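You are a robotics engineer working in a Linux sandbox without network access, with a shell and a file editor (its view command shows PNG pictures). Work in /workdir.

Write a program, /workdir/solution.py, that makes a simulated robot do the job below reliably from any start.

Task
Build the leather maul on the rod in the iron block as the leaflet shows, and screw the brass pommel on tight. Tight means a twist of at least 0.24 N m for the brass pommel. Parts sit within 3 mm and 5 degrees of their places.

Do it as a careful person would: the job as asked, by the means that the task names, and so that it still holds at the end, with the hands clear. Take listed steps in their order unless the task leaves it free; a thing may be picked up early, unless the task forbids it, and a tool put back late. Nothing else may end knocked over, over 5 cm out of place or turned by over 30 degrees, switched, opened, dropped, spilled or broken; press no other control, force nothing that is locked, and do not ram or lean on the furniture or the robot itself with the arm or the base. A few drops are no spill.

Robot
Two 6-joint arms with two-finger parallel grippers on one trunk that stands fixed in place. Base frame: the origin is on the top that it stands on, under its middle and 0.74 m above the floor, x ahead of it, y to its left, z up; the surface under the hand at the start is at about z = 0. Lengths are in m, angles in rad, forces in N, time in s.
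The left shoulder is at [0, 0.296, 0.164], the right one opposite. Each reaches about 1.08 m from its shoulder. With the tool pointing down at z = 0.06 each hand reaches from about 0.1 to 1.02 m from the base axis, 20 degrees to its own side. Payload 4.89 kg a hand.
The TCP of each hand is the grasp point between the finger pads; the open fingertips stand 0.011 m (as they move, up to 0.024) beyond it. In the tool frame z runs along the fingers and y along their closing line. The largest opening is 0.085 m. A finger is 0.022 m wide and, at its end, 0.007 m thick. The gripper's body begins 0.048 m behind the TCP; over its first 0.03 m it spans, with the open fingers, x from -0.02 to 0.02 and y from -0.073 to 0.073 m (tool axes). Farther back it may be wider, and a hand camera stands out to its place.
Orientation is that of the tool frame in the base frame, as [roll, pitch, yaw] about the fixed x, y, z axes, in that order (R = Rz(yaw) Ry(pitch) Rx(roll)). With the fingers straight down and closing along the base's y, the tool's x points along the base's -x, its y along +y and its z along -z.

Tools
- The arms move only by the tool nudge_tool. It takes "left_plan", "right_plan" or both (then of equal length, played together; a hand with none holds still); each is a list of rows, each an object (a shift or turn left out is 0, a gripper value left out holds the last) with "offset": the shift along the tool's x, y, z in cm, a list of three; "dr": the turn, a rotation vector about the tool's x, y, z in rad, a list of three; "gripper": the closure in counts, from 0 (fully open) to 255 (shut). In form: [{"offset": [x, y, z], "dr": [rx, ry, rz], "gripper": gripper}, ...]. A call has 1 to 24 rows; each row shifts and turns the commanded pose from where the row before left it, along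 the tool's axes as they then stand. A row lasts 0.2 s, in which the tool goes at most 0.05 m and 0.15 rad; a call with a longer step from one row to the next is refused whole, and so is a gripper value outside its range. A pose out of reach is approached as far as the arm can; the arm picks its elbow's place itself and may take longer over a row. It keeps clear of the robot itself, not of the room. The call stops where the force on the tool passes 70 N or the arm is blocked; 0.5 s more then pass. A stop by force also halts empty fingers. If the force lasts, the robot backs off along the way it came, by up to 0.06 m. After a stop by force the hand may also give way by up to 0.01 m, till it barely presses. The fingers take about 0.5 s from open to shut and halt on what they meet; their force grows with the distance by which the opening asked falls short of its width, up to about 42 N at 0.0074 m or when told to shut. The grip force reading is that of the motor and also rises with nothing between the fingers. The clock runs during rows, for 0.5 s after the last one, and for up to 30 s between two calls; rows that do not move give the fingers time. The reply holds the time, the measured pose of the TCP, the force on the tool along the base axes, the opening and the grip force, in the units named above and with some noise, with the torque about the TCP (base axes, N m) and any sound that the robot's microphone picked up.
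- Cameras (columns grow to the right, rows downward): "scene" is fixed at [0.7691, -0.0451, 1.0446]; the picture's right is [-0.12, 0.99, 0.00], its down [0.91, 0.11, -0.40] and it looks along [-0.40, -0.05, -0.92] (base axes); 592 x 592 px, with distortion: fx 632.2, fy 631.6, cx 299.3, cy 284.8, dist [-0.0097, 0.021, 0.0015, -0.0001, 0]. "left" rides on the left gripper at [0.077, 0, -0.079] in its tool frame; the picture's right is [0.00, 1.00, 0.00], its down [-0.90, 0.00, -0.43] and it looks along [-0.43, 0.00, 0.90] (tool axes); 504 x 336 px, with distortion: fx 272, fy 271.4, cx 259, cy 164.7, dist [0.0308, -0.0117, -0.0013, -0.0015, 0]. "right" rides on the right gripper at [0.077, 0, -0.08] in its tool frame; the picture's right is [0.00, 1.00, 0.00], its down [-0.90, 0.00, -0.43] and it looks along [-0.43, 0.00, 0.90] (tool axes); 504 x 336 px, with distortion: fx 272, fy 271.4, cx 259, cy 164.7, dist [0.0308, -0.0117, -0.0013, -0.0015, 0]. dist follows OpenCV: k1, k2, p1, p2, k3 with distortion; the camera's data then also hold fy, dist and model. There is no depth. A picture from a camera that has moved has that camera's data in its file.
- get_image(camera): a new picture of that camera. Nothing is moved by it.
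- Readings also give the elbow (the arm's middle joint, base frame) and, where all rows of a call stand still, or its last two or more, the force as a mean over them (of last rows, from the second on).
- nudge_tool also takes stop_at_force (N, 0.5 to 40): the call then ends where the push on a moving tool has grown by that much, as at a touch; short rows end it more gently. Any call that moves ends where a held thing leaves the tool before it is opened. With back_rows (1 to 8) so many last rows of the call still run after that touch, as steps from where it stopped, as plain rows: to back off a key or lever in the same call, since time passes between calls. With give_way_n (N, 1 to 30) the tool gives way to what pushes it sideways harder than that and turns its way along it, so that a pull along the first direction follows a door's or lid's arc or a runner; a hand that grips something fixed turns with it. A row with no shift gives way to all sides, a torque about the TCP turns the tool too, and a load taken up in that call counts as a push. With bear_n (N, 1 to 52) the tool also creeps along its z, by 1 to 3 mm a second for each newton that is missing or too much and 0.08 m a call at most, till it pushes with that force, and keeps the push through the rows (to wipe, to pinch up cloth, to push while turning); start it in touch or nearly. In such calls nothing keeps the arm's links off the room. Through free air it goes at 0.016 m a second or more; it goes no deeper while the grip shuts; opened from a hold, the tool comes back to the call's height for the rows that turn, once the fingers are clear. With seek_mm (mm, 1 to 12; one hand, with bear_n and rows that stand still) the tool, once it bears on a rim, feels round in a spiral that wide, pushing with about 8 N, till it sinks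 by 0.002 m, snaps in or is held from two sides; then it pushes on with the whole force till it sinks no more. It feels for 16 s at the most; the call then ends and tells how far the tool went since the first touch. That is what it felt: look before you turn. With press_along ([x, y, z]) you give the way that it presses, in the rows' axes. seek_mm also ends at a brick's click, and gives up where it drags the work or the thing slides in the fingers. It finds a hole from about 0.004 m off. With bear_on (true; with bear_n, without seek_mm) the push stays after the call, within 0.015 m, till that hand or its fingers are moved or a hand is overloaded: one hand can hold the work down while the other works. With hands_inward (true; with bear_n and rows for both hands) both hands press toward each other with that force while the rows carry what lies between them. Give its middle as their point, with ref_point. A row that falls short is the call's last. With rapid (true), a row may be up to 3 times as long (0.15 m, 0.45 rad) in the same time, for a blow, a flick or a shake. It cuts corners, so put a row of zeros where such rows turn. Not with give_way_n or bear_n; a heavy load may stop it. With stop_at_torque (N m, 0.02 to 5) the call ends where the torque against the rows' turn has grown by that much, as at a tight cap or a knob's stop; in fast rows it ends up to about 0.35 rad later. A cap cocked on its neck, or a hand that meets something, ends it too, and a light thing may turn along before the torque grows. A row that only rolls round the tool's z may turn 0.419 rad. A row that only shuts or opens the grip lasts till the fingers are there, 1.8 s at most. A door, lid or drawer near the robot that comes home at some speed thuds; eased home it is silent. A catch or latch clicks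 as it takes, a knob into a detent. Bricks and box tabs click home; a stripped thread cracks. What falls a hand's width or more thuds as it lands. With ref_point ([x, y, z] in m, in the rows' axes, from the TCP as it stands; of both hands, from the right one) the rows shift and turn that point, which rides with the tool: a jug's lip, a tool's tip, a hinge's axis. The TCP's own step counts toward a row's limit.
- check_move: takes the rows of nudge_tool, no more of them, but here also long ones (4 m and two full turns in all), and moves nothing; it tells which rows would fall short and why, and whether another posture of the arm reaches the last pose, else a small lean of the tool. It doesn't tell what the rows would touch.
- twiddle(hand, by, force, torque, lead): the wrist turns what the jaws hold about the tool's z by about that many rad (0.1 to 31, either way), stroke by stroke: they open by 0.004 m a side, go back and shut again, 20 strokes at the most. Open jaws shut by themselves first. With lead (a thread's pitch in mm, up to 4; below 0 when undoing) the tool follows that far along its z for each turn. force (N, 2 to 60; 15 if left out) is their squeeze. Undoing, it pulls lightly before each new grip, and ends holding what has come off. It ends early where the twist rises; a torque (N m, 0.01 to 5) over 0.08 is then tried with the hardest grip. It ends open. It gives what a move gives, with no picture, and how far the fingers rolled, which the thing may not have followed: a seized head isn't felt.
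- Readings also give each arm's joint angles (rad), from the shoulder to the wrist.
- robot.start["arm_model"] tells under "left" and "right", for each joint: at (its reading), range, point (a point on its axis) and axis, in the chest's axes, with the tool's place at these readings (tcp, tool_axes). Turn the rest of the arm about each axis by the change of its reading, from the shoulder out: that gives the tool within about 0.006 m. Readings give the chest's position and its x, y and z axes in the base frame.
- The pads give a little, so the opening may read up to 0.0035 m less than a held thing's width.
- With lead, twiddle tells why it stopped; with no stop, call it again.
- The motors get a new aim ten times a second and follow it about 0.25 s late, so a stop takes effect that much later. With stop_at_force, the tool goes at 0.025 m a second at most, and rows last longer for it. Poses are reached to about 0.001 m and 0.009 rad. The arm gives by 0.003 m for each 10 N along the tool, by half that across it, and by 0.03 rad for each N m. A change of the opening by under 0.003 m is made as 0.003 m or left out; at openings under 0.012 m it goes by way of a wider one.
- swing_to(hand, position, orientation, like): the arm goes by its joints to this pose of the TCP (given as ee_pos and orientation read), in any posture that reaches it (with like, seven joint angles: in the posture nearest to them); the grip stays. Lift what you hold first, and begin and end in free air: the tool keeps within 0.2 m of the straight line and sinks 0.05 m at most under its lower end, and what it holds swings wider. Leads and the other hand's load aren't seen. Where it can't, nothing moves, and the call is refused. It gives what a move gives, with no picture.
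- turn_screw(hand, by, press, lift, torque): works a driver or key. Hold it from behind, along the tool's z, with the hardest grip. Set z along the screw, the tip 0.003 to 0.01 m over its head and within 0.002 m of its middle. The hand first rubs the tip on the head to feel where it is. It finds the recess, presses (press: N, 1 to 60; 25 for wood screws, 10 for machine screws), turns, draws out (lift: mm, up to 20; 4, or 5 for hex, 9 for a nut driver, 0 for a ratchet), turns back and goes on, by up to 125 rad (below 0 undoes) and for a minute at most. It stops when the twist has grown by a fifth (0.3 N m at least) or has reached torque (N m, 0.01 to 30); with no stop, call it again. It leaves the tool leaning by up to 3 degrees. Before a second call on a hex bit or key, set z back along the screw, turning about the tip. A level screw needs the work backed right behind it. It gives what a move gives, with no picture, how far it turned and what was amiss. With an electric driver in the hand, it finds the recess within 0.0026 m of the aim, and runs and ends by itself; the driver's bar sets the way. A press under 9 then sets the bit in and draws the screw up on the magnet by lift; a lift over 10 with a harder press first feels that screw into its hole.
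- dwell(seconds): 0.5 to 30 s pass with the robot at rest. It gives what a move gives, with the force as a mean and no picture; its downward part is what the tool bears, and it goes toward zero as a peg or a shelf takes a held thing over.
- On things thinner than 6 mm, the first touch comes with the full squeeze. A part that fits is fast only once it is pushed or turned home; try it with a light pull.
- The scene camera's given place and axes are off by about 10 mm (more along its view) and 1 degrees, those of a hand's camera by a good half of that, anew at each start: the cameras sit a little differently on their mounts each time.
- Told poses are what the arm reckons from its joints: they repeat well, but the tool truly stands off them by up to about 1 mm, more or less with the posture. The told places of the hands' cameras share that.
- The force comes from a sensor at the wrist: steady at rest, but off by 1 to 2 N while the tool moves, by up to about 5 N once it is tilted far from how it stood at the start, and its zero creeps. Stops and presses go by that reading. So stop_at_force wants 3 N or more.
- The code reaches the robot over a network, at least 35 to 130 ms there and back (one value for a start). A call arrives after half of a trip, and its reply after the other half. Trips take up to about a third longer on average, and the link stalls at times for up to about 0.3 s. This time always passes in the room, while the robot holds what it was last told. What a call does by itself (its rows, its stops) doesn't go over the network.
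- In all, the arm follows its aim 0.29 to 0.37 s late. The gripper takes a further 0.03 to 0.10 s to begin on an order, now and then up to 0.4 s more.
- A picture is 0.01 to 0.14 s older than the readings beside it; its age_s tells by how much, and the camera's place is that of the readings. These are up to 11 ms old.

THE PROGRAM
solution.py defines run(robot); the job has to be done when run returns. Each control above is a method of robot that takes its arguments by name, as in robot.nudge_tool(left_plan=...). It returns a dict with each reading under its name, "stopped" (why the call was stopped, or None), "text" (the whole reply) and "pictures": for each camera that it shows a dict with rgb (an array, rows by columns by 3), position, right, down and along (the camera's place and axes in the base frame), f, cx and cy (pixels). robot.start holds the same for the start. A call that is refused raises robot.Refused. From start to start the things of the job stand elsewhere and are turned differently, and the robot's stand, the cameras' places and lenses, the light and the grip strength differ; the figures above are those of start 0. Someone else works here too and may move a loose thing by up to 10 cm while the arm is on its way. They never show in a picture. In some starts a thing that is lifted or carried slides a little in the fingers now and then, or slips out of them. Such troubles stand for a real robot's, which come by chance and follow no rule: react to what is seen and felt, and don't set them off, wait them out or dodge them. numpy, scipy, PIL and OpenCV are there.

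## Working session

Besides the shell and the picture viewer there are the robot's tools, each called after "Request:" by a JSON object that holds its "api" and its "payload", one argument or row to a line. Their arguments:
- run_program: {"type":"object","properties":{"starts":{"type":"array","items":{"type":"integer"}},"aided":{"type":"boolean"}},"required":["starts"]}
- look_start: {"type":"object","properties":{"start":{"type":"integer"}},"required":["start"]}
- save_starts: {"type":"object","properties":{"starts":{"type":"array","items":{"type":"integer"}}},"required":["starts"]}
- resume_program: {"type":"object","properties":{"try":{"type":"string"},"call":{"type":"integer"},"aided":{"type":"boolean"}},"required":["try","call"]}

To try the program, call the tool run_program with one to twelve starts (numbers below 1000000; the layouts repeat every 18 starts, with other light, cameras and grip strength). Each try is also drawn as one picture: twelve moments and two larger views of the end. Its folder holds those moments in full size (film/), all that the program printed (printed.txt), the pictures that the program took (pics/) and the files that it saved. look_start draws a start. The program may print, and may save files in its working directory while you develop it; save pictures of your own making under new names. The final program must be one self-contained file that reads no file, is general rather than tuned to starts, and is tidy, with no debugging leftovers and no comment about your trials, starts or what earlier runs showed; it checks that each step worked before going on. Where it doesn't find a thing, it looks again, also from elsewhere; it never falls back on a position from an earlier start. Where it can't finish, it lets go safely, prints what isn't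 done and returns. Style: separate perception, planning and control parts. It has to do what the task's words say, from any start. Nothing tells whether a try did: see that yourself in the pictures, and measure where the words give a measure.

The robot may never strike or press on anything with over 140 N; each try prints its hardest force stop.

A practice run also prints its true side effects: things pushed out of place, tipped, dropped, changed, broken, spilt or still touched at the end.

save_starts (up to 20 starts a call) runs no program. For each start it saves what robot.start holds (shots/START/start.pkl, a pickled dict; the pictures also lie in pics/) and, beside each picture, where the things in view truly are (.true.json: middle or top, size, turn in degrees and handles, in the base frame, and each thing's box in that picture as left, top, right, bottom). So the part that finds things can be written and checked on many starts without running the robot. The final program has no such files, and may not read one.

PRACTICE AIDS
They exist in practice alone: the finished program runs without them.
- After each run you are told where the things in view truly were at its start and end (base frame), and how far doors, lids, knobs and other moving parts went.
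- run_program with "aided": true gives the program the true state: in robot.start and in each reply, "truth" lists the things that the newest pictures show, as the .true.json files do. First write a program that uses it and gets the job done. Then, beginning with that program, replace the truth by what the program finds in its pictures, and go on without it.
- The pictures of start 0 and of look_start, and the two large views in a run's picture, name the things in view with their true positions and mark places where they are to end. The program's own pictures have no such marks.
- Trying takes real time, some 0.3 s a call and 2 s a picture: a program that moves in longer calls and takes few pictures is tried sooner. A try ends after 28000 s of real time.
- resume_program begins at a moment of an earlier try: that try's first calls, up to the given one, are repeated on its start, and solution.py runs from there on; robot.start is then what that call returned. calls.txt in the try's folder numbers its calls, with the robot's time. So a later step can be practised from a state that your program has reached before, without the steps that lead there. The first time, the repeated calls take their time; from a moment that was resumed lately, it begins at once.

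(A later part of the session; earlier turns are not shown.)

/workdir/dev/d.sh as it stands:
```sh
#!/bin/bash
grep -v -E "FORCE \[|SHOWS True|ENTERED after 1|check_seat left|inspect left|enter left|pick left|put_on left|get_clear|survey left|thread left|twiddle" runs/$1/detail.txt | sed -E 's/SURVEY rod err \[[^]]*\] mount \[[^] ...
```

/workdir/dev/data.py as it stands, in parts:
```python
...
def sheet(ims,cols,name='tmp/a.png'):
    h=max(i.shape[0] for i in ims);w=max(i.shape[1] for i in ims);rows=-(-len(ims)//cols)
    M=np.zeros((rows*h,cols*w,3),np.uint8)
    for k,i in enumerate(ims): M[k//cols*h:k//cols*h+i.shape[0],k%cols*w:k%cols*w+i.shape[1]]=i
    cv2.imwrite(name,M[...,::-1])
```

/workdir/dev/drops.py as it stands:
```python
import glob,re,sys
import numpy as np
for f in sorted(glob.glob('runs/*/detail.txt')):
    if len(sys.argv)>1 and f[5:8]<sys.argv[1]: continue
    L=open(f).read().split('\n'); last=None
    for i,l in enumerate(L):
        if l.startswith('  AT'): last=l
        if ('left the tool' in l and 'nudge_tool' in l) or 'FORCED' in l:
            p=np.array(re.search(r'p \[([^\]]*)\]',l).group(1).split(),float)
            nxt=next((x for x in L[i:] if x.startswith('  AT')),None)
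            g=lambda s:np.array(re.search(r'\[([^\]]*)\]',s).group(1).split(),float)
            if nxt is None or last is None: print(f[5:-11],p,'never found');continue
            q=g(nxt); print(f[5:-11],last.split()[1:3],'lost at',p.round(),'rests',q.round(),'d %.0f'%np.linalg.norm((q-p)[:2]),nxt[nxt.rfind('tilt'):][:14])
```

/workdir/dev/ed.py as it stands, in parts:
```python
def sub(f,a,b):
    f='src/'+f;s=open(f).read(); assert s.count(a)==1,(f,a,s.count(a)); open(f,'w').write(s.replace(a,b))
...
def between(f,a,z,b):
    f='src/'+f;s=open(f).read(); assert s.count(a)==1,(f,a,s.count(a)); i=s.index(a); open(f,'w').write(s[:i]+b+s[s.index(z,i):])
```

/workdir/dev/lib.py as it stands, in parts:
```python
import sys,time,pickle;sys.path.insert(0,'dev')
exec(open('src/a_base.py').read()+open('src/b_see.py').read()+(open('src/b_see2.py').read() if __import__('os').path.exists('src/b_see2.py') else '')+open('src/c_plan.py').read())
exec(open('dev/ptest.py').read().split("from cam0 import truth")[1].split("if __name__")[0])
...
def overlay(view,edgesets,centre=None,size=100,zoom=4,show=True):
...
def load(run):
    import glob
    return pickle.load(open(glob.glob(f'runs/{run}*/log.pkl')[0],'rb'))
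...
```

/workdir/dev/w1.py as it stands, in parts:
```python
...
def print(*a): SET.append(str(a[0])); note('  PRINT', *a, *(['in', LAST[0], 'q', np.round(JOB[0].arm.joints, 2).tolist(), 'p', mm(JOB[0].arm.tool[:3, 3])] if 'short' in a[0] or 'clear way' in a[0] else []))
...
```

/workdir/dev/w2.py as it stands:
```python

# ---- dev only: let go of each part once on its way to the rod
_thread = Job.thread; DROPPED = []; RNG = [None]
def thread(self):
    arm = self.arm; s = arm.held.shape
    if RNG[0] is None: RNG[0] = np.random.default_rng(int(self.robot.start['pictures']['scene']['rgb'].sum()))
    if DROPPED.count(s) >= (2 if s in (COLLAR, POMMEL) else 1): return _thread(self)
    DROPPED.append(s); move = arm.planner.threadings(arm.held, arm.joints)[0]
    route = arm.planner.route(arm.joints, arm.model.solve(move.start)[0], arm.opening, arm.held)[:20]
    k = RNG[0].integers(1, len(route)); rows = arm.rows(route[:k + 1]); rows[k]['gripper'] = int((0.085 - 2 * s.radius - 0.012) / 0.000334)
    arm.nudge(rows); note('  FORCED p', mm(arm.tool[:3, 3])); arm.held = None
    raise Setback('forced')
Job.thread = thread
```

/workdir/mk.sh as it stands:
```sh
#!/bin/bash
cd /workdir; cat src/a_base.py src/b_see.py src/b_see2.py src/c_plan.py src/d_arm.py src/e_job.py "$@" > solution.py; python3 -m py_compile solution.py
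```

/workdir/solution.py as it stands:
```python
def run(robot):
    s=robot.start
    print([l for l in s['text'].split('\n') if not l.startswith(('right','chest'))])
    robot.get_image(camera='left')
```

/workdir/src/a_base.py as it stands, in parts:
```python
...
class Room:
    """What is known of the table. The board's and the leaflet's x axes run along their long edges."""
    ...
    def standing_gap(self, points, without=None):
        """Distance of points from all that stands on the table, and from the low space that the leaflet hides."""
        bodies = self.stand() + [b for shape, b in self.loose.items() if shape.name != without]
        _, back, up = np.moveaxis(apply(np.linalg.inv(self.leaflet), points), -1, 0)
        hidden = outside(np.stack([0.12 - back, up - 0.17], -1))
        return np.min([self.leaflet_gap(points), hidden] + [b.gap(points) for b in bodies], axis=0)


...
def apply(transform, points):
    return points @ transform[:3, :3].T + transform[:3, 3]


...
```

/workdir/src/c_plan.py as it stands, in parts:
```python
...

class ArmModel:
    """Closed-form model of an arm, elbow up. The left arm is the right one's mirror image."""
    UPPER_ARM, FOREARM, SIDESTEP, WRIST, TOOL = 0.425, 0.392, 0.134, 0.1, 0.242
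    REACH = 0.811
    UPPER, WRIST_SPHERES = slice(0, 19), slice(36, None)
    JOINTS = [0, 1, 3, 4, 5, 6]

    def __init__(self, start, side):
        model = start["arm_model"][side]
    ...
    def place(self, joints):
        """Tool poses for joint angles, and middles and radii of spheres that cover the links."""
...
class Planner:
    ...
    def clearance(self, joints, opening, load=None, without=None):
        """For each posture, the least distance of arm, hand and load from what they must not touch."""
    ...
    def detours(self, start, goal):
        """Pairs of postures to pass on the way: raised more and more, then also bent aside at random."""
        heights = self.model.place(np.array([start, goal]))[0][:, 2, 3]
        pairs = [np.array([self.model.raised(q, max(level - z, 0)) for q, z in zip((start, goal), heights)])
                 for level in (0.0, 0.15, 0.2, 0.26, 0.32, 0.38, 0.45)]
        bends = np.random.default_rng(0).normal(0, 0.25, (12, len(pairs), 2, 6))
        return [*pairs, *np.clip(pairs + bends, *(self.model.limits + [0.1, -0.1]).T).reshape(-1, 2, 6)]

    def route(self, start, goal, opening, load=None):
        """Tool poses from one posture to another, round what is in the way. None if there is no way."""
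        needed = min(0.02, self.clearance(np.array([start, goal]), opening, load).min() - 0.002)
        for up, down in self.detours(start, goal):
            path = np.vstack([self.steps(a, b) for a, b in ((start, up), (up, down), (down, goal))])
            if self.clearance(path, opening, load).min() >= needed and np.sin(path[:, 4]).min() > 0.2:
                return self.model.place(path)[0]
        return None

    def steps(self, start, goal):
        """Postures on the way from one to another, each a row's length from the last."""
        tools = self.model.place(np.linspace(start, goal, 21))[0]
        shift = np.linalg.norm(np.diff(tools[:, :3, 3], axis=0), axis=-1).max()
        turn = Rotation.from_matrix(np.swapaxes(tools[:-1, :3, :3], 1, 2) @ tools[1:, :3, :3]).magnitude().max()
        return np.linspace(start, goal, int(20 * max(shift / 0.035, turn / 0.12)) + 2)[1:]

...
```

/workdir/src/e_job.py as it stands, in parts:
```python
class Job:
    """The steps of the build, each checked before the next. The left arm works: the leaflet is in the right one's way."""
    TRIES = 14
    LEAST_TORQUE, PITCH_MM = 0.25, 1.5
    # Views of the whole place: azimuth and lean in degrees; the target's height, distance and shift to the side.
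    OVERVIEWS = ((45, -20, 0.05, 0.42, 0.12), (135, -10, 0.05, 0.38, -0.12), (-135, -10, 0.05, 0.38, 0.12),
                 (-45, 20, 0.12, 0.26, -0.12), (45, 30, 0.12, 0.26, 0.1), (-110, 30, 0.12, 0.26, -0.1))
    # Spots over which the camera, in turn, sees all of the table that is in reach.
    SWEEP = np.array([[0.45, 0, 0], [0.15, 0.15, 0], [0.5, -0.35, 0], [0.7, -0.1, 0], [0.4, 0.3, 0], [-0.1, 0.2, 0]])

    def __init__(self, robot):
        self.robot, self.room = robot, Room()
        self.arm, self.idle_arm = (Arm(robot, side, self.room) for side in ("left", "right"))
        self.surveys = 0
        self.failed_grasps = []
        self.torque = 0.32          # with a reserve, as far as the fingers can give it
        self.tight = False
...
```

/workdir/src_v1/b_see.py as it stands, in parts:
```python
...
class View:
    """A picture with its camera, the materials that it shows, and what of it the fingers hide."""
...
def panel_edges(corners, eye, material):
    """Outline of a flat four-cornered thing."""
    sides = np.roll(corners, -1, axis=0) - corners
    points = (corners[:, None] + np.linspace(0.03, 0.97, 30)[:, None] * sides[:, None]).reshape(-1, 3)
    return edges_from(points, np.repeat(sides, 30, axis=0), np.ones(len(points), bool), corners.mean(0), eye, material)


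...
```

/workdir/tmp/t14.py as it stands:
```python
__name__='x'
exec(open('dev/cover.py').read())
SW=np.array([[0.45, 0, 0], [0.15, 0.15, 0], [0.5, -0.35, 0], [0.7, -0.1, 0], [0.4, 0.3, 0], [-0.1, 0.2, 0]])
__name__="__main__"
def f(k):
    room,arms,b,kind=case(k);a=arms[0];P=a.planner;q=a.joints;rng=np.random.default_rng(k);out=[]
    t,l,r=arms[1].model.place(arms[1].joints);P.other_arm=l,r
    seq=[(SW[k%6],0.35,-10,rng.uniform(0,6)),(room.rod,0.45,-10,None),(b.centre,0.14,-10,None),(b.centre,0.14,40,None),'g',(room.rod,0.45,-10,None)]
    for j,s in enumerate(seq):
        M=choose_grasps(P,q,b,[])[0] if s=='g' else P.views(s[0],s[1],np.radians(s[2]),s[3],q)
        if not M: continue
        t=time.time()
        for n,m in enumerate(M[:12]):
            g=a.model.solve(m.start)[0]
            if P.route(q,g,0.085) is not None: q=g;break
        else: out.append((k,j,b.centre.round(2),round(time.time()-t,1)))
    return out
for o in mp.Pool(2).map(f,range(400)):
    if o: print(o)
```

```bash
cd /workdir && python3 - <<'E'
exec(open('dev/ed.py').read())
sub('a_base.py','''and from the low space that the leaflet hides."""''','''and from the low space behind leaflet and robot."""''')
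sub('a_base.py','np.stack([0.12 - back, up - 0.17], -1)','np.stack([np.minimum(0.12 - back, points[..., 0] + 0.1), up - 0.17], -1)')
sub('e_job.py',', [0.4, 0.3, 0], [-0.1, 0.2, 0]])',', [0.4, 0.3, 0]])')
between('c_plan.py','        needed = min(0.02, self','    def steps(','''        best, least = None, 0.003
        for up, down in self.detours(start, goal):
            path = np.vstack([start] + [self.steps(a, b) for a, b in ((start, up), (up, down), (down, goal))])
            gap = narrowest(self.clearance(path, opening, load))
            if gap > least and np.sin(path[:, 4]).min() > 0.2:
                best, least = self.model.place(path[1:])[0], gap
            if least > 0.015:
                break
        return best

''')
sub('c_plan.py','''class ArmModel:''','''def narrowest(gaps):
    """The least of the gaps along a way, leaving aside how it gets out of its first place and into its last."""
    around = np.minimum(np.maximum.accumulate(gaps), np.maximum.accumulate(gaps[::-1])[::-1])
    return gaps[gaps < around - 0.002].min(initial=1.0)


class ArmModel:''')
E
sed -i 's/SW\[k%6\]/SW[k%5]/' tmp/t14.py; OMP_NUM_THREADS=1 python3 tmp/t14.py;  OMP_NUM_THREADS=1 python3 dev/cover.py 400 | head -8; cat > tmp/t12.py <<'E'
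exec(open('dev/lib.py').read())
from cam0 import truth
ims=[]
for s,c in ((3,'scene'),(12,'scene'),(14,'scene'),(1,'right'),(4,'right'),(9,'right')):
    st=pickle.load(open(f'shots/{s}/start.pkl','rb'));room=Room(*pickle.load(open('tmp/cal.pkl','rb'))[s][0])
    v=View(st['pictures'][c]);E=[]
    for C in (apply(room.leaflet,np.array([[-.5,.12,0],[-.2,.12,0],[-.2,.12,.17],[-.5,.12,.17]])),apply(room.leaflet,np.array([[-.5,.4,.17],[-.2,.4,.17],[-.2,.12,.17],[-.5,.12,.17]])),np.array([[-.1,-.1,0],[-.1,.3,0],[-.1,.3,.17],[-.1,-.1,.17]])): E.append(panel_edges(C,v.eye,None))
    ims.append(overlay(v,E,zoom=1.6)[:540,:800])
sheet([cv2.resize(i,None,fx=.7,fy=.7,interpolation=cv2.INTER_AREA) for i in ims],3)
E
python3 tmp/t12.py;./mk.sh dev/w1.py dev/w2.py
```

```text
[(216, 2, array([-0.05, -0.07,  0.01]), 6.3)]
Counter({('left', None, True): 307, ('left', 1.6, True): 51, None: 23, ('left ends', 0.0, True): 13, ('left', 3.1, True): 4, ('left', 0.0, True): 2}) 114.11223363876343
50 2 green grip up [ 0.49 -0.38  0.02] leaf [-0.203 -0.017] rod 0.191 
136 4 brass pommel side [ 0.51 -0.43  0.02] leaf [-0.317 -0.077] rod 0.226 
218 2 black grip inv [ 0.57 -0.44  0.02] leaf [-0.3   -0.019] rod 0.259 
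291 3 maul head side [ 0.44 -0.48  0.03] leaf [-0.283  0.043] rod 0.298 
48 0 maul head up [ 0.56 -0.5   0.04] leaf [-0.394  0.02 ] rod 0.316 
305 5 brass collar inv [ 0.48 -0.54  0.01] leaf [-0.378  0.103] rod 0.326 
98 2 brown grip up [ 0.65 -0.48  0.02] leaf [-0.389 -0.04 ] rod 0.326 
```

View /workdir/tmp/a.png

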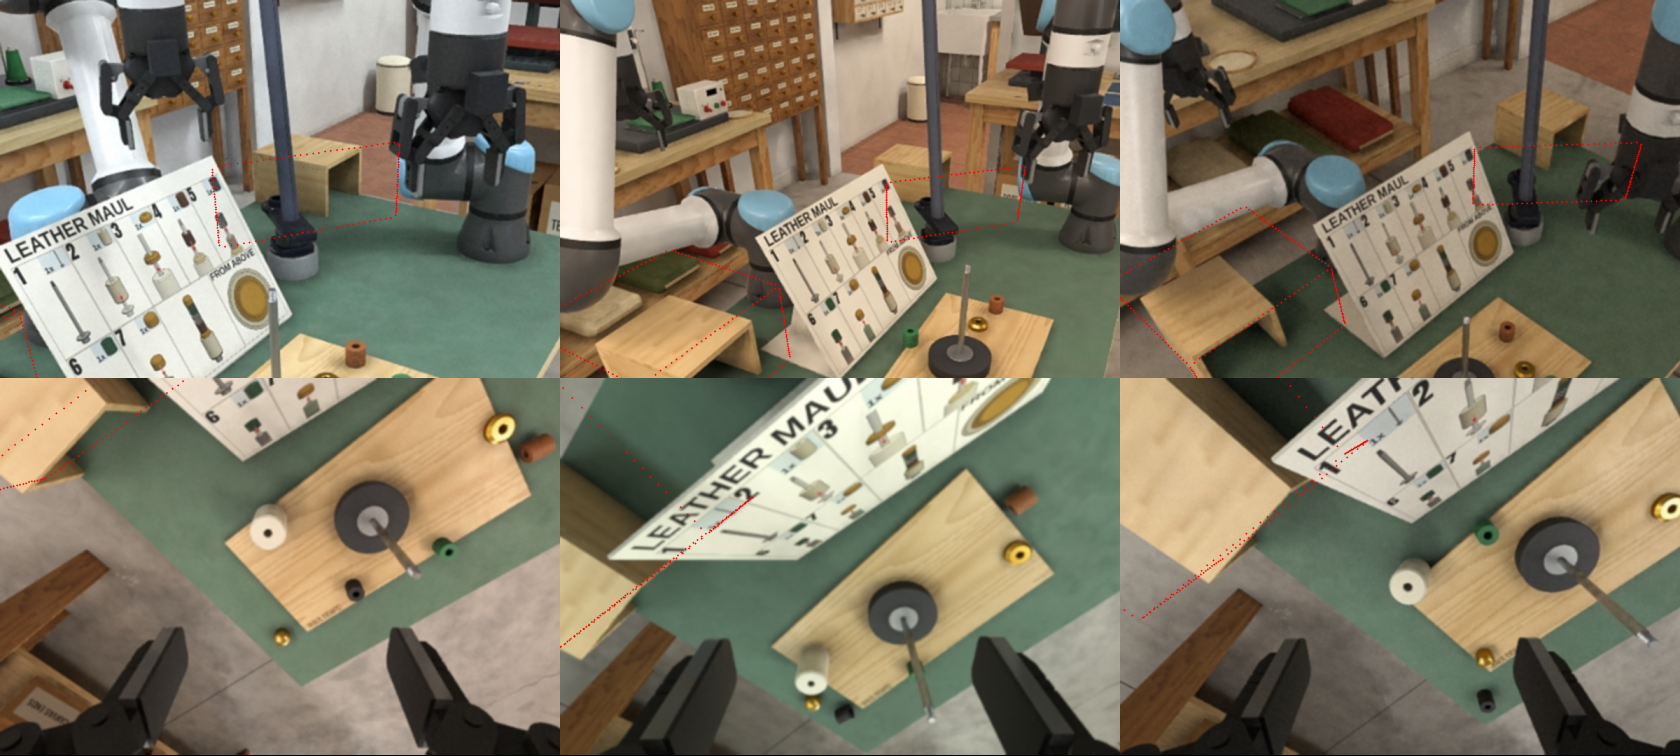

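```bash
cd /workdir && sed -i 's/0.12 - back/0.08 - back/' src/a_base.py && ./mk.sh dev/w1.py dev/w2.py
```

```text
(no output)
```

Request:
{"api": "run_program", "payload": {
  "starts": [36,44,46,47,48,50],
  "aided": true
}}

```text
start 36: the program ran to its end; ended at 5 s after 3 calls; force stops 0; side effects: none; picture: runs/020_start36/film.png
truly, at the start (base frame, m): maul head middle [0.532, -0.333, 0.044], turned -63.0 degrees; brass collar middle [0.414, -0.06, 0.016], turned 164.0 degrees; brown leather grip middle [0.373, 0.026, 0.02], turned -14.0 degrees; black leather grip middle [0.721, -0.258, 0.025], turned 141.0 degrees; green leather grip middle [0.341, -0.151, 0.025], turned -56.0 degrees; brass pommel middle [0.668, -0.16, 0.022], turned 11.0 degrees; maul leaflet middle [0.23, -0.272, 0.133], turned 135.0 degrees; maul rod middle [0.511, -0.185, 0.125], turned 138.0 degrees; iron block middle [0.511, -0.185, 0.023], turned 138.0 degrees; maul board middle [0.518, -0.178, 0.005], turned 138.0 degrees
truly, at the end (base frame, m): maul head middle [0.532, -0.333, 0.044], turned -63.0 degrees; brass collar middle [0.414, -0.06, 0.016], turned 164.0 degrees; brown leather grip middle [0.373, 0.026, 0.02], turned -14.0 degrees; black leather grip middle [0.721, -0.258, 0.025], turned 141.0 degrees; green leather grip middle [0.341, -0.151, 0.025], turned -56.0 degrees; brass pommel middle [0.668, -0.16, 0.022], turned 11.0 degrees; maul rod middle [0.511, -0.185, 0.125], turned 138.0 degrees; iron block middle [0.511, -0.185, 0.023], turned 138.0 degrees; maul board middle [0.518, -0.178, 0.005], turned 138.0 degrees
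 self.room.threaded)
    ~~~~~~~~~~~~^^^^^^^^^^^^^^^^^^^^^^^^^^^^^^^^^^^^^^^^^^^^^^^^^^^^^^^^^^^^^^^^^
  File "solution.py", line 1173, in persist
    step()
    ~~~~^^
  File "solution.py", line 1166, in <lambda>
    self.persist(lambda: self.put_on(shape), lambda: shape in self.room.threaded)
                         ~~~~~~~~~~~^^^^^^^
  File "solution.py", line 1413, in new
    try: out = old(self, *a)
               ~~~^^^^^^^^^^
  File "solution.py", line 1262, in put_on
    body = self.locate(shape)
  File "solution.py", line 1239, in locate
    body = self.inspect(self.room.loose.get(shape))
  File "solution.py", line 1417, in new
    if name == 'inspect' and not out: note('  NOT AT', a[0].shape.name, mm(a[0].centre), 'true', TR.get(NAMES[a[0].shape.name]))
                                                       ^^^^^^^^^^
AttributeError: 'NoneType' object has no attribute 'shape'

tight False calls 3 t 4.8 cpu 0 {}

start 44: the program ran to its end; ended at 5 s after 3 calls; force stops 0; side effects: none; picture: runs/020_start44/film.png
truly, at the start (base frame, m): maul head middle [0.511, -0.34, 0.044], turned 41.0 degrees; brass collar middle [0.318, 0.037, 0.016], turned 118.0 degrees; brown leather grip middle [0.235, 0.013, 0.016], turned 174.0 degrees; black leather grip middle [0.663, -0.197, 0.025], turned 82.0 degrees; green leather grip middle [0.406, 0.002, 0.025], turned -158.0 degrees; brass pommel middle [0.654, -0.09, 0.013], turned 51.0 degrees; maul leaflet middle [0.212, -0.267, 0.133], turned 130.0 degrees; maul rod middle [0.439, -0.143, 0.125], turned 139.0 degrees; iron block middle [0.439, -0.143, 0.023], turned 139.0 degrees; maul board middle [0.446, -0.135, 0.005], turned 139.0 degrees
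truly, at the end (base frame, m): maul head middle [0.511, -0.34, 0.044], turned 41.0 degrees; brass collar middle [0.318, 0.037, 0.016], turned 118.0 degrees; brown leather grip middle [0.235, 0.013, 0.016], turned 174.0 degrees; black leather grip middle [0.663, -0.197, 0.025], turned 82.0 degrees; green leather grip middle [0.406, 0.002, 0.025], turned -158.0 degrees; brass pommel middle [0.654, -0.09, 0.013], turned 51.0 degrees; maul rod middle [0.439, -0.143, 0.125], turned 139.0 degrees; iron block middle [0.439, -0.143, 0.023], turned 139.0 degrees
 self.room.threaded)
    ~~~~~~~~~~~~^^^^^^^^^^^^^^^^^^^^^^^^^^^^^^^^^^^^^^^^^^^^^^^^^^^^^^^^^^^^^^^^^
  File "solution.py", line 1173, in persist
    step()
    ~~~~^^
  File "solution.py", line 1166, in <lambda>
    self.persist(lambda: self.put_on(shape), lambda: shape in self.room.threaded)
                         ~~~~~~~~~~~^^^^^^^
  File "solution.py", line 1413, in new
    try: out = old(self, *a)
               ~~~^^^^^^^^^^
  File "solution.py", line 1262, in put_on
    body = self.locate(shape)
  File "solution.py", line 1239, in locate
    body = self.inspect(self.room.loose.get(shape))
  File "solution.py", line 1417, in new
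    if name == 'inspect' and not out: note('  NOT AT', a[0].shape.name, mm(a[0].centre), 'true', TR.get(NAMES[a[0].shape.name]))
                                                       ^^^^^^^^^^
AttributeError: 'NoneType' object has no attribute 'shape'

tight False calls 3 t 4.5 cpu 0 {}

start 46: the program ran to its end; ended at 5 s after 3 calls; force stops 0; side effects: none; picture: runs/020_start46/film.png
truly, at the start (base frame, m): maul head middle [0.482, -0.296, 0.044], turned -111.0 degrees; brass collar middle [0.358, 0.011, 0.016], turned -94.0 degrees; brown leather grip middle [0.267, 0.096, 0.016], turned 61.0 degrees; black leather grip middle [0.631, -0.128, 0.016], turned -26.0 degrees; green leather grip middle [0.279, -0.129, 0.025], turned 62.0 degrees; brass pommel middle [0.625, -0.235, 0.022], turned 159.0 degrees; maul leaflet middle [0.186, -0.265, 0.133], turned 125.0 degrees; maul rod middle [0.411, -0.137, 0.125], turned 131.0 degrees; iron block middle [0.411, -0.137, 0.023], turned 131.0 degrees; maul board middle [0.418, -0.131, 0.005], turned 131.0 degrees
truly, at the end (base frame, m): maul head middle [0.482, -0.296, 0.044], turned -111.0 degrees; brass collar middle [0.358, 0.011, 0.016], turned -94.0 degrees; brown leather grip middle [0.267, 0.096, 0.016], turned 61.0 degrees; black leather grip middle [0.631, -0.128, 0.016], turned -26.0 degrees; green leather grip middle [0.279, -0.129, 0.025], turned 62.0 degrees; brass pommel middle [0.625, -0.235, 0.022], turned 159.0 degrees; maul rod middle [0.411, -0.137, 0.125], turned 131.0 degrees; iron block middle [0.411, -0.137, 0.023], turned 131.0 degrees; maul board middle [0.418, -0.131, 0.005], turned 131.0 degrees
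 self.room.threaded)
    ~~~~~~~~~~~~^^^^^^^^^^^^^^^^^^^^^^^^^^^^^^^^^^^^^^^^^^^^^^^^^^^^^^^^^^^^^^^^^
  File "solution.py", line 1173, in persist
    step()
    ~~~~^^
  File "solution.py", line 1166, in <lambda>
    self.persist(lambda: self.put_on(shape), lambda: shape in self.room.threaded)
                         ~~~~~~~~~~~^^^^^^^
  File "solution.py", line 1413, in new
    try: out = old(self, *a)
               ~~~^^^^^^^^^^
  File "solution.py", line 1262, in put_on
    body = self.locate(shape)
  File "solution.py", line 1239, in locate
    body = self.inspect(self.room.loose.get(shape))
  File "solution.py", line 1417, in new
    if name == 'inspect' and not out: note('  NOT AT', a[0].shape.name, mm(a[0].centre), 'true', TR.get(NAMES[a[0].shape.name]))
                                                       ^^^^^^^^^^
AttributeError: 'NoneType' object has no attribute 'shape'

tight False calls 3 t 4.7 cpu 0 {}

start 47: the program ran to its end; ended at 5 s after 3 calls; force stops 0; side effects: none; picture: runs/020_start47/film.png
truly, at the start (base frame, m): maul head middle [0.523, -0.355, 0.044], turned -168.0 degrees; brass collar middle [0.327, -0.056, 0.016], turned -154.0 degrees; brown leather grip middle [0.292, 0.013, 0.02], turned 73.0 degrees; black leather grip middle [0.675, -0.238, 0.025], turned -6.0 degrees; green leather grip middle [0.541, 0.007, 0.015], turned -37.0 degrees; brass pommel middle [0.65, -0.121, 0.017], turned 102.0 degrees; maul rod middle [0.473, -0.159, 0.125], turned 135.0 degrees; maul leaflet middle [0.185, -0.266, 0.133], turned 130.0 degrees; iron block middle [0.473, -0.159, 0.023], turned 135.0 degrees; maul board middle [0.48, -0.151, 0.005], turned 135.0 degrees
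truly, at the end (base frame, m): maul head middle [0.523, -0.355, 0.044], turned -168.0 degrees; brass collar middle [0.327, -0.056, 0.016], turned -154.0 degrees; brown leather grip middle [0.292, 0.013, 0.02], turned 73.0 degrees; black leather grip middle [0.675, -0.238, 0.025], turned -6.0 degrees; green leather grip middle [0.541, 0.007, 0.015], turned -37.0 degrees; brass pommel middle [0.65, -0.121, 0.017], turned 102.0 degrees; maul rod middle [0.473, -0.159, 0.125], turned 135.0 degrees; iron block middle [0.473, -0.159, 0.023], turned 135.0 degrees; maul board middle [0.48, -0.151, 0.005], turned 135.0 degrees
 self.room.threaded)
    ~~~~~~~~~~~~^^^^^^^^^^^^^^^^^^^^^^^^^^^^^^^^^^^^^^^^^^^^^^^^^^^^^^^^^^^^^^^^^
  File "solution.py", line 1173, in persist
    step()
    ~~~~^^
  File "solution.py", line 1166, in <lambda>
    self.persist(lambda: self.put_on(shape), lambda: shape in self.room.threaded)
                         ~~~~~~~~~~~^^^^^^^
  File "solution.py", line 1413, in new
    try: out = old(self, *a)
               ~~~^^^^^^^^^^
  File "solution.py", line 1262, in put_on
    body = self.locate(shape)
  File "solution.py", line 1239, in locate
    body = self.inspect(self.room.loose.get(shape))
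  File "solution.py", line 1417, in new
    if name == 'inspect' and not out: note('  NOT AT', a[0].shape.name, mm(a[0].centre), 'true', TR.get(NAMES[a[0].shape.name]))
                                                       ^^^^^^^^^^
AttributeError: 'NoneType' object has no attribute 'shape'

tight False calls 3 t 5.0 cpu 0 {}

start 48: the program ran to its end; ended at 0 s after 0 calls; force stops 0; side effects: none; picture: runs/020_start48/film.png
truly, at the start (base frame, m): maul head middle [0.541, -0.31, 0.044], turned 22.0 degrees; brass collar middle [0.342, -0.038, 0.016], turned -107.0 degrees; brown leather grip middle [0.3, 0.024, 0.025], turned 45.0 degrees; black leather grip middle [0.72, -0.224, 0.016], turned -120.0 degrees; green leather grip middle [0.353, -0.194, 0.025], turned -145.0 degrees; brass pommel middle [0.643, -0.235, 0.022], turned 54.0 degrees; maul rod middle [0.444, -0.126, 0.125], turned 137.0 degrees; iron block middle [0.444, -0.126, 0.023], turned 137.0 degrees; maul board middle [0.451, -0.118, 0.005], turned 137.0 degrees
truly, at the end (base frame, m): maul head middle [0.541, -0.31, 0.044], turned 22.0 degrees; brass collar middle [0.342, -0.038, 0.016], turned -107.0 degrees; brown leather grip middle [0.3, 0.024, 0.025], turned 45.0 degrees; black leather grip middle [0.72, -0.224, 0.016], turned -120.0 degrees; green leather grip middle [0.353, -0.194, 0.025], turned -145.0 degrees; brass pommel middle [0.643, -0.235, 0.022], turned 54.0 degrees; maul rod middle [0.444, -0.126, 0.125], turned 137.0 degrees; iron block middle [0.444, -0.126, 0.023], turned 137.0 degrees; maul board middle [0.451, -0.118, 0.005], turned 137.0 degrees
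 self.room.threaded)
    ~~~~~~~~~~~~^^^^^^^^^^^^^^^^^^^^^^^^^^^^^^^^^^^^^^^^^^^^^^^^^^^^^^^^^^^^^^^^^
  File "solution.py", line 1173, in persist
    step()
    ~~~~^^
  File "solution.py", line 1166, in <lambda>
    self.persist(lambda: self.put_on(shape), lambda: shape in self.room.threaded)
                         ~~~~~~~~~~~^^^^^^^
  File "solution.py", line 1413, in new
    try: out = old(self, *a)
               ~~~^^^^^^^^^^
  File "solution.py", line 1262, in put_on
    body = self.locate(shape)
  File "solution.py", line 1239, in locate
    body = self.inspect(self.room.loose.get(shape))
  File "solution.py", line 1417, in new
    if name == 'inspect' and not out: note('  NOT AT', a[0].shape.name, mm(a[0].centre), 'true', TR.get(NAMES[a[0].shape.name]))
                                                       ^^^^^^^^^^
AttributeError: 'NoneType' object has no attribute 'shape'

tight False calls 0 t 0 cpu 0 {}

start 50: the program ran to its end; ended at 0 s after 0 calls; force stops 0; side effects: none; picture: runs/020_start50/film.png
truly, at the start (base frame, m): maul head middle [0.524, -0.325, 0.044], turned 52.0 degrees; brass collar middle [0.424, -0.043, 0.016], turned 134.0 degrees; brown leather grip middle [0.335, -0.07, 0.025], turned -104.0 degrees; black leather grip middle [0.576, -0.244, 0.025], turned 54.0 degrees; green leather grip middle [0.471, -0.001, 0.025], turned 2.0 degrees; brass pommel middle [0.696, -0.328, 0.013], turned -14.0 degrees; maul rod middle [0.464, -0.165, 0.125], turned 134.0 degrees; iron block middle [0.464, -0.165, 0.023], turned 134.0 degrees; maul board middle [0.471, -0.158, 0.005], turned 134.0 degrees
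truly, at the end (base frame, m): maul head middle [0.524, -0.325, 0.044], turned 52.0 degrees; brass collar middle [0.424, -0.043, 0.016], turned 134.0 degrees; brown leather grip middle [0.335, -0.07, 0.025], turned -104.0 degrees; black leather grip middle [0.576, -0.244, 0.025], turned 54.0 degrees; green leather grip middle [0.471, -0.001, 0.025], turned 2.0 degrees; brass pommel middle [0.696, -0.328, 0.013], turned -14.0 degrees; maul rod middle [0.464, -0.165, 0.125], turned 134.0 degrees; iron block middle [0.464, -0.165, 0.023], turned 134.0 degrees; maul board middle [0.471, -0.158, 0.005], turned 134.0 degrees
 self.room.threaded)
    ~~~~~~~~~~~~^^^^^^^^^^^^^^^^^^^^^^^^^^^^^^^^^^^^^^^^^^^^^^^^^^^^^^^^^^^^^^^^^
  File "solution.py", line 1173, in persist
    step()
    ~~~~^^
  File "solution.py", line 1166, in <lambda>
    self.persist(lambda: self.put_on(shape), lambda: shape in self.room.threaded)
                         ~~~~~~~~~~~^^^^^^^
  File "solution.py", line 1413, in new
    try: out = old(self, *a)
               ~~~^^^^^^^^^^
  File "solution.py", line 1262, in put_on
    body = self.locate(shape)
  File "solution.py", line 1239, in locate
    body = self.inspect(self.room.loose.get(shape))
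  File "solution.py", line 1417, in new
    if name == 'inspect' and not out: note('  NOT AT', a[0].shape.name, mm(a[0].centre), 'true', TR.get(NAMES[a[0].shape.name]))
                                                       ^^^^^^^^^^
AttributeError: 'NoneType' object has no attribute 'shape'

tight False calls 0 t 0 cpu 0 {}
```

```bash
cd /workdir && sed -i "s/if name == 'inspect' and not out:/if name == 'inspect' and a[0] and not out:/" dev/w1.py && ./mk.sh dev/w1.py dev/w2.py
```

```text
(no output)
```

Request:
{"api": "run_program", "payload": {
  "starts": [36,44,46,47],
  "aided": true
}}

```text
start 36: the program ran to its end; ended at 1556 s after 758 calls; force stops 0; side effects: maul collar on the floor; maul collar was dropped, not set down; maul head was dropped, not set down; picture: runs/021_start36/film.png
truly, at the start (base frame, m): maul head middle [0.532, -0.333, 0.044], turned -63.0 degrees; brass collar middle [0.414, -0.06, 0.016], turned 164.0 degrees; brown leather grip middle [0.373, 0.026, 0.02], turned -14.0 degrees; black leather grip middle [0.721, -0.258, 0.025], turned 141.0 degrees; green leather grip middle [0.341, -0.151, 0.025], turned -56.0 degrees; brass pommel middle [0.668, -0.16, 0.022], turned 11.0 degrees; maul leaflet middle [0.23, -0.272, 0.133], turned 135.0 degrees; maul rod middle [0.511, -0.185, 0.125], turned 138.0 degrees; iron block middle [0.511, -0.185, 0.023], turned 138.0 degrees; maul board middle [0.518, -0.178, 0.005], turned 138.0 degrees
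truly, at the end (base frame, m): maul head middle [0.511, -0.186, 0.075], turned -56.0 degrees; brown leather grip middle [0.373, 0.026, 0.02], turned -14.0 degrees; black leather grip middle [0.721, -0.258, 0.025], turned 141.0 degrees; green leather grip middle [0.341, -0.151, 0.025], turned -56.0 degrees; brass pommel middle [0.668, -0.16, 0.022], turned 11.0 degrees
tight False calls 758 t 1556.0 cpu 341 {'forced': 2, 'brass collar is not in sight': 13, 'Not done (too many setbacks). Not on rod: brass collar, brown grip, bl': 1}

start 44: the program ran to its end; ended at 2024 s after 1071 calls; force stops 0; side effects: maul pommel on the floor; maul pommel was dropped, not set down; maul head was dropped, not set down; maul collar was dropped, not set down; picture: runs/021_start44/film.png
truly, at the start (base frame, m): maul head middle [0.511, -0.34, 0.044], turned 41.0 degrees; brass collar middle [0.318, 0.037, 0.016], turned 118.0 degrees; brown leather grip middle [0.235, 0.013, 0.016], turned 174.0 degrees; black leather grip middle [0.663, -0.197, 0.025], turned 82.0 degrees; green leather grip middle [0.406, 0.002, 0.025], turned -158.0 degrees; brass pommel middle [0.654, -0.09, 0.013], turned 51.0 degrees; maul leaflet middle [0.212, -0.267, 0.133], turned 130.0 degrees; maul rod middle [0.439, -0.143, 0.125], turned 139.0 degrees; iron block middle [0.439, -0.143, 0.023], turned 139.0 degrees; maul board middle [0.446, -0.135, 0.005], turned 139.0 degrees
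truly, at the end (base frame, m): maul head middle [0.439, -0.144, 0.075], turned -144.0 degrees; brass collar middle [0.439, -0.143, 0.117], turned -15.0 degrees; brown leather grip middle [0.439, -0.143, 0.14], turned 174.0 degrees; black leather grip middle [0.439, -0.143, 0.172], turned 97.0 degrees; green leather grip middle [0.439, -0.143, 0.204], turned -161.0 degrees
tight False calls 1071 t 2024.2 cpu 306 {'forced': 8, 'brass pommel is not in sight': 12, 'Not done (too many setbacks). Not on rod: brass pommel. The pommel is ': 1}

start 46: the program ran to its end; ended at 2274 s after 1095 calls; force stops 0; side effects: maul black on the floor; maul head was dropped, not set down; maul collar was dropped, not set down; picture: runs/021_start46/film.png
truly, at the start (base frame, m): maul head middle [0.482, -0.296, 0.044], turned -111.0 degrees; brass collar middle [0.358, 0.011, 0.016], turned -94.0 degrees; brown leather grip middle [0.267, 0.096, 0.016], turned 61.0 degrees; black leather grip middle [0.631, -0.128, 0.016], turned -26.0 degrees; green leather grip middle [0.279, -0.129, 0.025], turned 62.0 degrees; brass pommel middle [0.625, -0.235, 0.022], turned 159.0 degrees; maul leaflet middle [0.186, -0.265, 0.133], turned 125.0 degrees; maul rod middle [0.411, -0.137, 0.125], turned 131.0 degrees; iron block middle [0.411, -0.137, 0.023], turned 131.0 degrees; maul board middle [0.418, -0.131, 0.005], turned 131.0 degrees
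truly, at the end (base frame, m): maul head middle [0.411, -0.138, 0.075], turned -63.0 degrees; brass collar middle [0.411, -0.137, 0.117], turned -122.0 degrees; brown leather grip middle [0.41, -0.137, 0.14], turned -37.0 degrees; green leather grip middle [0.279, -0.129, 0.025], turned 62.0 degrees; brass pommel middle [0.626, -0.235, 0.022], turned 159.0 degrees
tight False calls 1095 t 2273.8 cpu 427 {'forced': 5, 'fingers did not get brass collar': 1, 'stopped in row 21 (right hand): arm was blocked (upper arm on somethin': 1, 'no clear way for left arm': 8, 'black grip is not in sight': 4, 'stopped in row 10 (right hand): arm was blocked (upper arm on somethin': 1, 'Not done (too many setbacks). Not on rod: black grip, green grip, bras': 1}

start 47: the program ran to its end; ended at 1532 s after 718 calls; force stops 0; side effects: maul collar was dropped, not set down; maul head was dropped, not set down; maul pommel was dropped, not set down; picture: runs/021_start47/film.png
truly, at the start (base frame, m): maul head middle [0.523, -0.355, 0.044], turned -168.0 degrees; brass collar middle [0.327, -0.056, 0.016], turned -154.0 degrees; brown leather grip middle [0.292, 0.013, 0.02], turned 73.0 degrees; black leather grip middle [0.675, -0.238, 0.025], turned -6.0 degrees; green leather grip middle [0.541, 0.007, 0.015], turned -37.0 degrees; brass pommel middle [0.65, -0.121, 0.017], turned 102.0 degrees; maul rod middle [0.473, -0.159, 0.125], turned 135.0 degrees; maul leaflet middle [0.185, -0.266, 0.133], turned 130.0 degrees; iron block middle [0.473, -0.159, 0.023], turned 135.0 degrees; maul board middle [0.48, -0.151, 0.005], turned 135.0 degrees
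truly, at the end (base frame, m): maul head middle [0.473, -0.159, 0.075], turned 109.0 degrees; brass collar middle [0.473, -0.159, 0.117], turned -156.0 degrees; brown leather grip middle [0.472, -0.159, 0.14], turned -177.0 degrees; black leather grip middle [0.473, -0.158, 0.172], turned -16.0 degrees; green leather grip middle [0.472, -0.159, 0.204], turned -167.0 degrees; brass pommel middle [0.472, -0.159, 0.232], turned -106.0 degrees; iron block middle [0.473, -0.159, 0.023], turned 135.0 degrees; maul board middle [0.48, -0.151, 0.005], turned 135.0 degrees; maul leaflet middle [0.185, -0.266, 0.133], turned 130.0 degrees
tight True calls 718 t 1531.6 cpu 207 {'forced': 8, 'LOST': 3}
```

```bash
cd /workdir && dev/d.sh 021_start46 250 | grep -v "^  SURVEY\|SHOWS" | tail -22 | head -14; grep -h -c -E "CHECK|SHORT" runs/021*/detail.txt; python3 dev/drops.py 018 | sed -E "s/_start/ /; s/[',]//g; s/lost at//" | awk 'length>0' | cut -c1-90 | grep -E "never|d [0-9]{3}"; python3 dev/drops.py 017 | wc -l
```

```text
    #1065 nudge_tool  [stops so far: 2] p [501.8   5.4 345. ] F [0.6 -1.0 -1.0] w 0.0847
    #1068 nudge_tool  [stops so far: 2] p [ 474.1 -126.4  284.9] F [0.8 -0.5 -0.8] w 0.0847
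#1069 t2211 search left black grip
    #1071 nudge_tool  [stops so far: 2] p [ 357.  -107.1  344.1] F [1.2 -0.3 -0.5] w 0.0847
    #1074 nudge_tool  [stops so far: 2] p [388.  -41.2 347. ] F [0.6 -0.9 -0.4] w 0.0847
    #1075 nudge_tool  [stops so far: 2] p [407.6  25.8 346.4] F [0.6 -0.7 -0.2] w 0.0847
    #1076 nudge_tool  [stops so far: 2] p [411.4  46.5 344.7] F [0.6 -1.0 -0.1] w 0.0847
    #1079 nudge_tool  [stops so far: 2] p [110.5 196.5 345.9] F [1.2 -0.8 -0.3] w 0.0847
    CHECK left hand would fall short: row 21 22 row 21: the arm would meet the robots body; short by 0.015 m and 0.035 rad; no clear posture reaches the last pose from here; it does with the tool turned by [-0.244 -0.105 0.035] rad about the base axe
    #1083 nudge_tool  [stops so far: 2] p [ 35.2 222.6 417.7] F [0.9 -0.3 -0.3] w 0.0847
    #1084 nudge_tool  [stops so far: 2] p [-47.2 167.2 312.2] F [1.2 -0.6 0.0] w 0.0847
    #1085 nudge_tool  [stops so far: 2] p [-145.6   96.5  239.9] F [1.0 -0.4 -0.5] w 0.0847
    #1086 nudge_tool  [stops so far: 2] p [-146.8   32.6  258.5] F [1.2 -0.3 -0.6] w 0.0847
    CHECK left hand would fall short: row 5 6 7 8 9 10 11 12 13 14 15 16 17 18 19 20 21 22 row 5: the arm would meet the robots body; short by 0.004 m and 0.122 rad; another posture of the arm reaches the last pose
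0
0
17
0
018 36 [brass collar]  [ 506. -181.  282.] rests [209. -61.   7.] d 320 tilt 180 180
018 41 [maul head]  [ 527. -351.  313.] rests [ 665. -328.   38.] d 140 tilt 90 90
018 41 [brown grip]  [ 484. -205.  285.] rests [185.  26.  16.] d 377 tilt 90 90
018 41 [green grip]  [ 494. -209.  285.] rests [605.   1.  15.] d 238 tilt 90 90
018 42 [brown grip]  [ 438. -137.  285.] rests [119. 105.  16.] d 400 tilt 90 90
018 42 [green grip]  [ 509. -228.  270.] rests [584.  -2.  15.] d 238 tilt 90 90
018 42 [brass pommel]  [390.  12. 321.] rests [248. -34.  26.] d 150 tilt 90 90
018 43 [maul head]  [ 410. -139.  321.] rests [ 466. -329.   45.] d 198 tilt 0 0
018 43 [brass collar]  [ 414. -139.  280.] rests [-306.  139.   21.] d 771 tilt 90 95
018 45 [black grip]  [ 670. -234.  216.] rests [ 574. -185.   24.] d 108 tilt 90 90
021 36 [maul head]  [ 506. -183.  307.] rests [ 624. -358.   38.] d 211 tilt 90 90
021 36 [ 507.8 -181.3  282. ] never found
021 44 [brass collar]  [ 431. -118.  276.] rests [358.  18.  16.] d 154 tilt 180 180
021 44 [brown grip]  [ 439. -150.  285.] rests [ 662. -197.   25.] d 228 tilt 0 0
021 44 [green grip]  [469. -33. 241.] rests [618. -80.  16.] d 156 tilt 0 0
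021 44 [ 432.6 -138.8  282.9] never found
021 46 [maul head]  [ 427. -172.  310.] rests [ 444. -274.   37.] d 103 tilt 90 90
021 46 [brown grip]  [355. -17. 256.] rests [ 232. -135.   16.] d 170 tilt 0 180
021 46 [ 462.7 -138.   258.3] never found
021 47 [brown grip]  [367. -63. 292.] rests [ 375. -206.   25.] d 142 tilt 90 90
021 47 [green grip]  [538.  -0. 303.] rests [326. 123.  15.] d 246 tilt 90 90
92
```

```bash
cd /workdir && grep -v "stops so far: ..\] p" runs/021_start46/detail.txt | grep -B14 -A3 "right hand" | cut -c1-230 | grep -v -E "SHOWS|get_clear|put_on" | head -24; grep -h "NOT AT" runs/021*/detail.txt | cut -c1-60 | awk '{print $3,$4}' | sort | uniq -c;  grep -h "NOT AT" runs/021*/detail.txt | cut -c10-46 | head -20 | tr '\n' ' '
```

```text
#255 t538 pick left
    #263 nudge_tool  ['heard: thud'] p [355.2 -17.  255.8] F [0.4, 0.2, 0.3] w 0.0444
  FORCED p [355.2 -17.  255.8]
  PRINT Setback: forced
#264 t554 inspect left
#264 t554 survey left
  SURVEY rod err [-0.8  0.6] mount [ 3.  -1.8 -4.8] [('brown', 1.0), ('black', 0.0), ('green', 1.0), ('pommel', 1.0)]
#291 t605 inspect left
  AT brown grip [ 232.2 -134.7   15.8] err [ 0.2  0.3 -0.2] tilt 0 180
  CHOICE (True, None, 33, 'cost 3.0 lean 30') 0.8s
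#297 t625 pick left
  PRINT Setback: stopped in row 21 (right hand): the arm was blocked (upper arm on something outside); the commanded pose is now the measured one
#301 t638 inspect left
--
#524 t1085 inspect left
#524 t1085 survey left
  SURVEY rod err [-0.8 -0.4] mount [ 3.7 -1.2 -4.2] [('green', 0.0), ('pommel', 1.0)]
#550 t1131 inspect left
#550 t1131 check_seat left black grip
#553 t1142 search left black grip
#556 t1146 inspect left
    CHECK left hand would fall short: row 12 (row 12: the arm can't take that pose from this posture; short by 0.073 m and 0.262 rad; another posture of the arm reaches the last pose)
  NOT AT black grip [40.1 99.3 23.4] true {'name': 'black leather grip', 'centre': [0.401, 0.674, -0.724], 'size': [0.032, 0.03, 0.032], 'yaw': -31.0, 'tilt': 0, 'foot_top_z': [-0.74, -0.708]}
#568 t1167 inspect left
     19 black grip
black grip [-144.8   -9.2   20.5] tru black grip [-147.1  -13.3   20.4] tru black grip [40.1 99.3 23.4] true {'na black grip [ 81.  235.1  16.9] true { black grip [-153.   -16.4   19.9] tru black grip [438.1 255.4  17.2] true { black grip [149.9 200.7  14.6] true { black grip [182.1 347.9  20.7] true { black grip [-157.6  -16.7   20.1] tru black grip [ 212.7 -512.2   16.3] tru black grip [-155.4  -20.8   15.2] tru black grip [ 35.3 138.1  16.5] true { black grip [509.6  19.2  16.8] true { black grip [189.1 340.2  14.2] true { black grip [-153.4  -13.5   14.9] tru black grip [-146.4  -12.1   19.4] tru black grip [754.8 347.   16.3] true { black grip [-147.1  -10.    20.2] tru black grip [-23.9 130.2  15.5] true { 
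```

```bash
cd /workdir && grep -n "blocked" runs/021_start46/detail.txt | cut -c1-300; cat > solution.py <<'E'
def run(robot):
    s=robot.start
    print([l for l in s['text'].split('\n') if not l.startswith(('chest'))])
    robot.get_image(camera='left')
E
```

```text
99:    #300 nudge_tool stopped in row 21 (right hand): the arm was blocked (upper arm on something outside) ['the right upper arm leant on something, up to 24 N', 'stops so far: 1'] p [ 234.4 -127.1  114.3] F [1.2, 1.1, 2.9] w 0.0847
100:  PRINT Setback: stopped in row 21 (right hand): the arm was blocked (upper arm on something outside); the commanded pose is now the measured one
319:    #583 nudge_tool stopped in row 10 (right hand): the arm was blocked (upper arm on something outside) ['the right upper arm leant on something, up to 39 N', 'stops so far: 2'] p [  94.6 -114.9  156. ] F [12.4, 9.6, 19.5] w 0.0853
320:  PRINT Setback: stopped in row 10 (right hand): the arm was blocked (upper arm on something outside); the commanded pose is now the measured one
```

Request:
{"api": "resume_program", "payload": {
  "try": "021_start46",
  "call": 300
}}

```text
start 46: the program ran to its end; ended at 637 s after 1 calls; force stops 0; side effects: maul leaflet is still touched; maul collar was dropped, not set down; maul head was dropped, not set down; picture: runs/022_start46/film.png
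truly, at the start (base frame, m): maul head middle [0.482, -0.296, 0.044], turned -111.0 degrees; brass collar middle [0.358, 0.011, 0.016], turned -94.0 degrees; brown leather grip middle [0.267, 0.096, 0.016], turned 61.0 degrees; black leather grip middle [0.631, -0.128, 0.016], turned -26.0 degrees; green leather grip middle [0.279, -0.129, 0.025], turned 62.0 degrees; brass pommel middle [0.625, -0.235, 0.022], turned 159.0 degrees; maul leaflet middle [0.186, -0.265, 0.133], turned 125.0 degrees; maul rod middle [0.411, -0.137, 0.125], turned 131.0 degrees; iron block middle [0.411, -0.137, 0.023], turned 131.0 degrees; maul board middle [0.418, -0.131, 0.005], turned 131.0 degrees
truly, at the end (base frame, m): maul head middle [0.411, -0.138, 0.075], turned -63.0 degrees; brass collar middle [0.41, -0.137, 0.117], turned -122.0 degrees; brown leather grip middle [0.232, -0.135, 0.016], turned -119.0 degrees; black leather grip middle [0.631, -0.128, 0.016], turned -26.0 degrees; green leather grip middle [0.279, -0.129, 0.025], turned 62.0 degrees; brass pommel middle [0.626, -0.235, 0.022], turned 159.0 degrees; maul leaflet middle [0.168, -0.279, 0.133], turned 127.0 degrees; maul rod middle [0.411, -0.138, 0.125], turned 131.0 degrees; iron block middle [0.411, -0.138, 0.023], turned 131.0 degrees; maul board middle [0.418, -0.131, 0.005], turned 131.0 degrees
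['t: 636.3', 'left_ee_pos: [0.2343, -0.1271, 0.1144]', 'left_orientation: [3.059, 0.51, -2.679]', 'left_wrist_force: [1.2, 1.1, 2.9]', 'left_torque: [-0.18, 0.4, -0.09]', 'left_opening: 0.0847', 'left_grasp_force: 0.0', 'left_joint angles: [1.229, 0.431, 0.0, 1.703, 1.976, 2.063, 1.752]', 'left_elbow: [0.1132, 0.2509, 0.55]', 'right_ee_pos: [0.1969, -0.27, 0.617]', 'right_orientation: [-3.14, 0.002, -3.033]', 'right_wrist_force: [-0.6, -0.3, -0.1]', 'right_torque: [0.05, -0.08, 0.0]', 'right_opening: 0.0853', 'right_grasp_force: 0.1', 'right_joint angles: [0.112, -0.449, 0.0, 1.1, 0.651, 1.573, 0.003]', 'right_elbow: [-0.1239, -0.4341, 0.547]', "left joints allow a turn about the tool's z of: [4.712, -1.222]", 'the right upper arm leant on something, up to 24 N', 'stops so far: 1', 'stopped in row 21 (right hand): the arm was blocked (upper arm on something outside); the commanded pose is now the measured one']
```

```bash
cd /workdir && cat > tmp/t16.py <<'E'
exec(open('dev/lib.py').read())
im=cv2.imread('runs/022_start46/film.png');cv2.imwrite('tmp/a.png',im[-400:])
L=load('021_start46');last=None
for l in L:
    P=l['room'][2]
    if P is not None and (last is None or not np.allclose(P,last)):
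        last=P;print(l['n'],apply(P,np.array([0,0.0945,0]))[:2],round(np.degrees(np.arctan2(P[1,0],P[0,0])),1),l['room'][1][:2,3])
E
python3 tmp/t16.py
```

```text
31 [ 0.1845 -0.2654] 125.2 [ 0.4176 -0.1302]
72 [ 0.1853 -0.2649] 125.2 [ 0.4174 -0.1301]
142 [ 0.186  -0.2644] 125.1 [ 0.4175 -0.1305]
183 [ 0.1855 -0.2652] 124.9 [ 0.4173 -0.1303]
223 [ 0.1855 -0.2651] 124.8 [ 0.4173 -0.1303]
294 [0.6247 0.1543] -48.6 [ 0.4175 -0.1303]
330 [ 0.1668 -0.2792] 127.2 [ 0.4176 -0.1302]
399 [ 0.1675 -0.2791] 127.0 [ 0.4177 -0.1304]
450 [ 0.1673 -0.2793] 127.3 [ 0.4176 -0.1303]
503 [ 0.1673 -0.2788] 127.3 [ 0.4175 -0.1304]
553 [0.6611 0.1119] -48.6 [ 0.4176 -0.1306]
612 [ 0.1593 -0.2566] 136.0 [ 0.4176 -0.1301]
661 [ 0.1599 -0.2559] 136.2 [ 0.4175 -0.1302]
```

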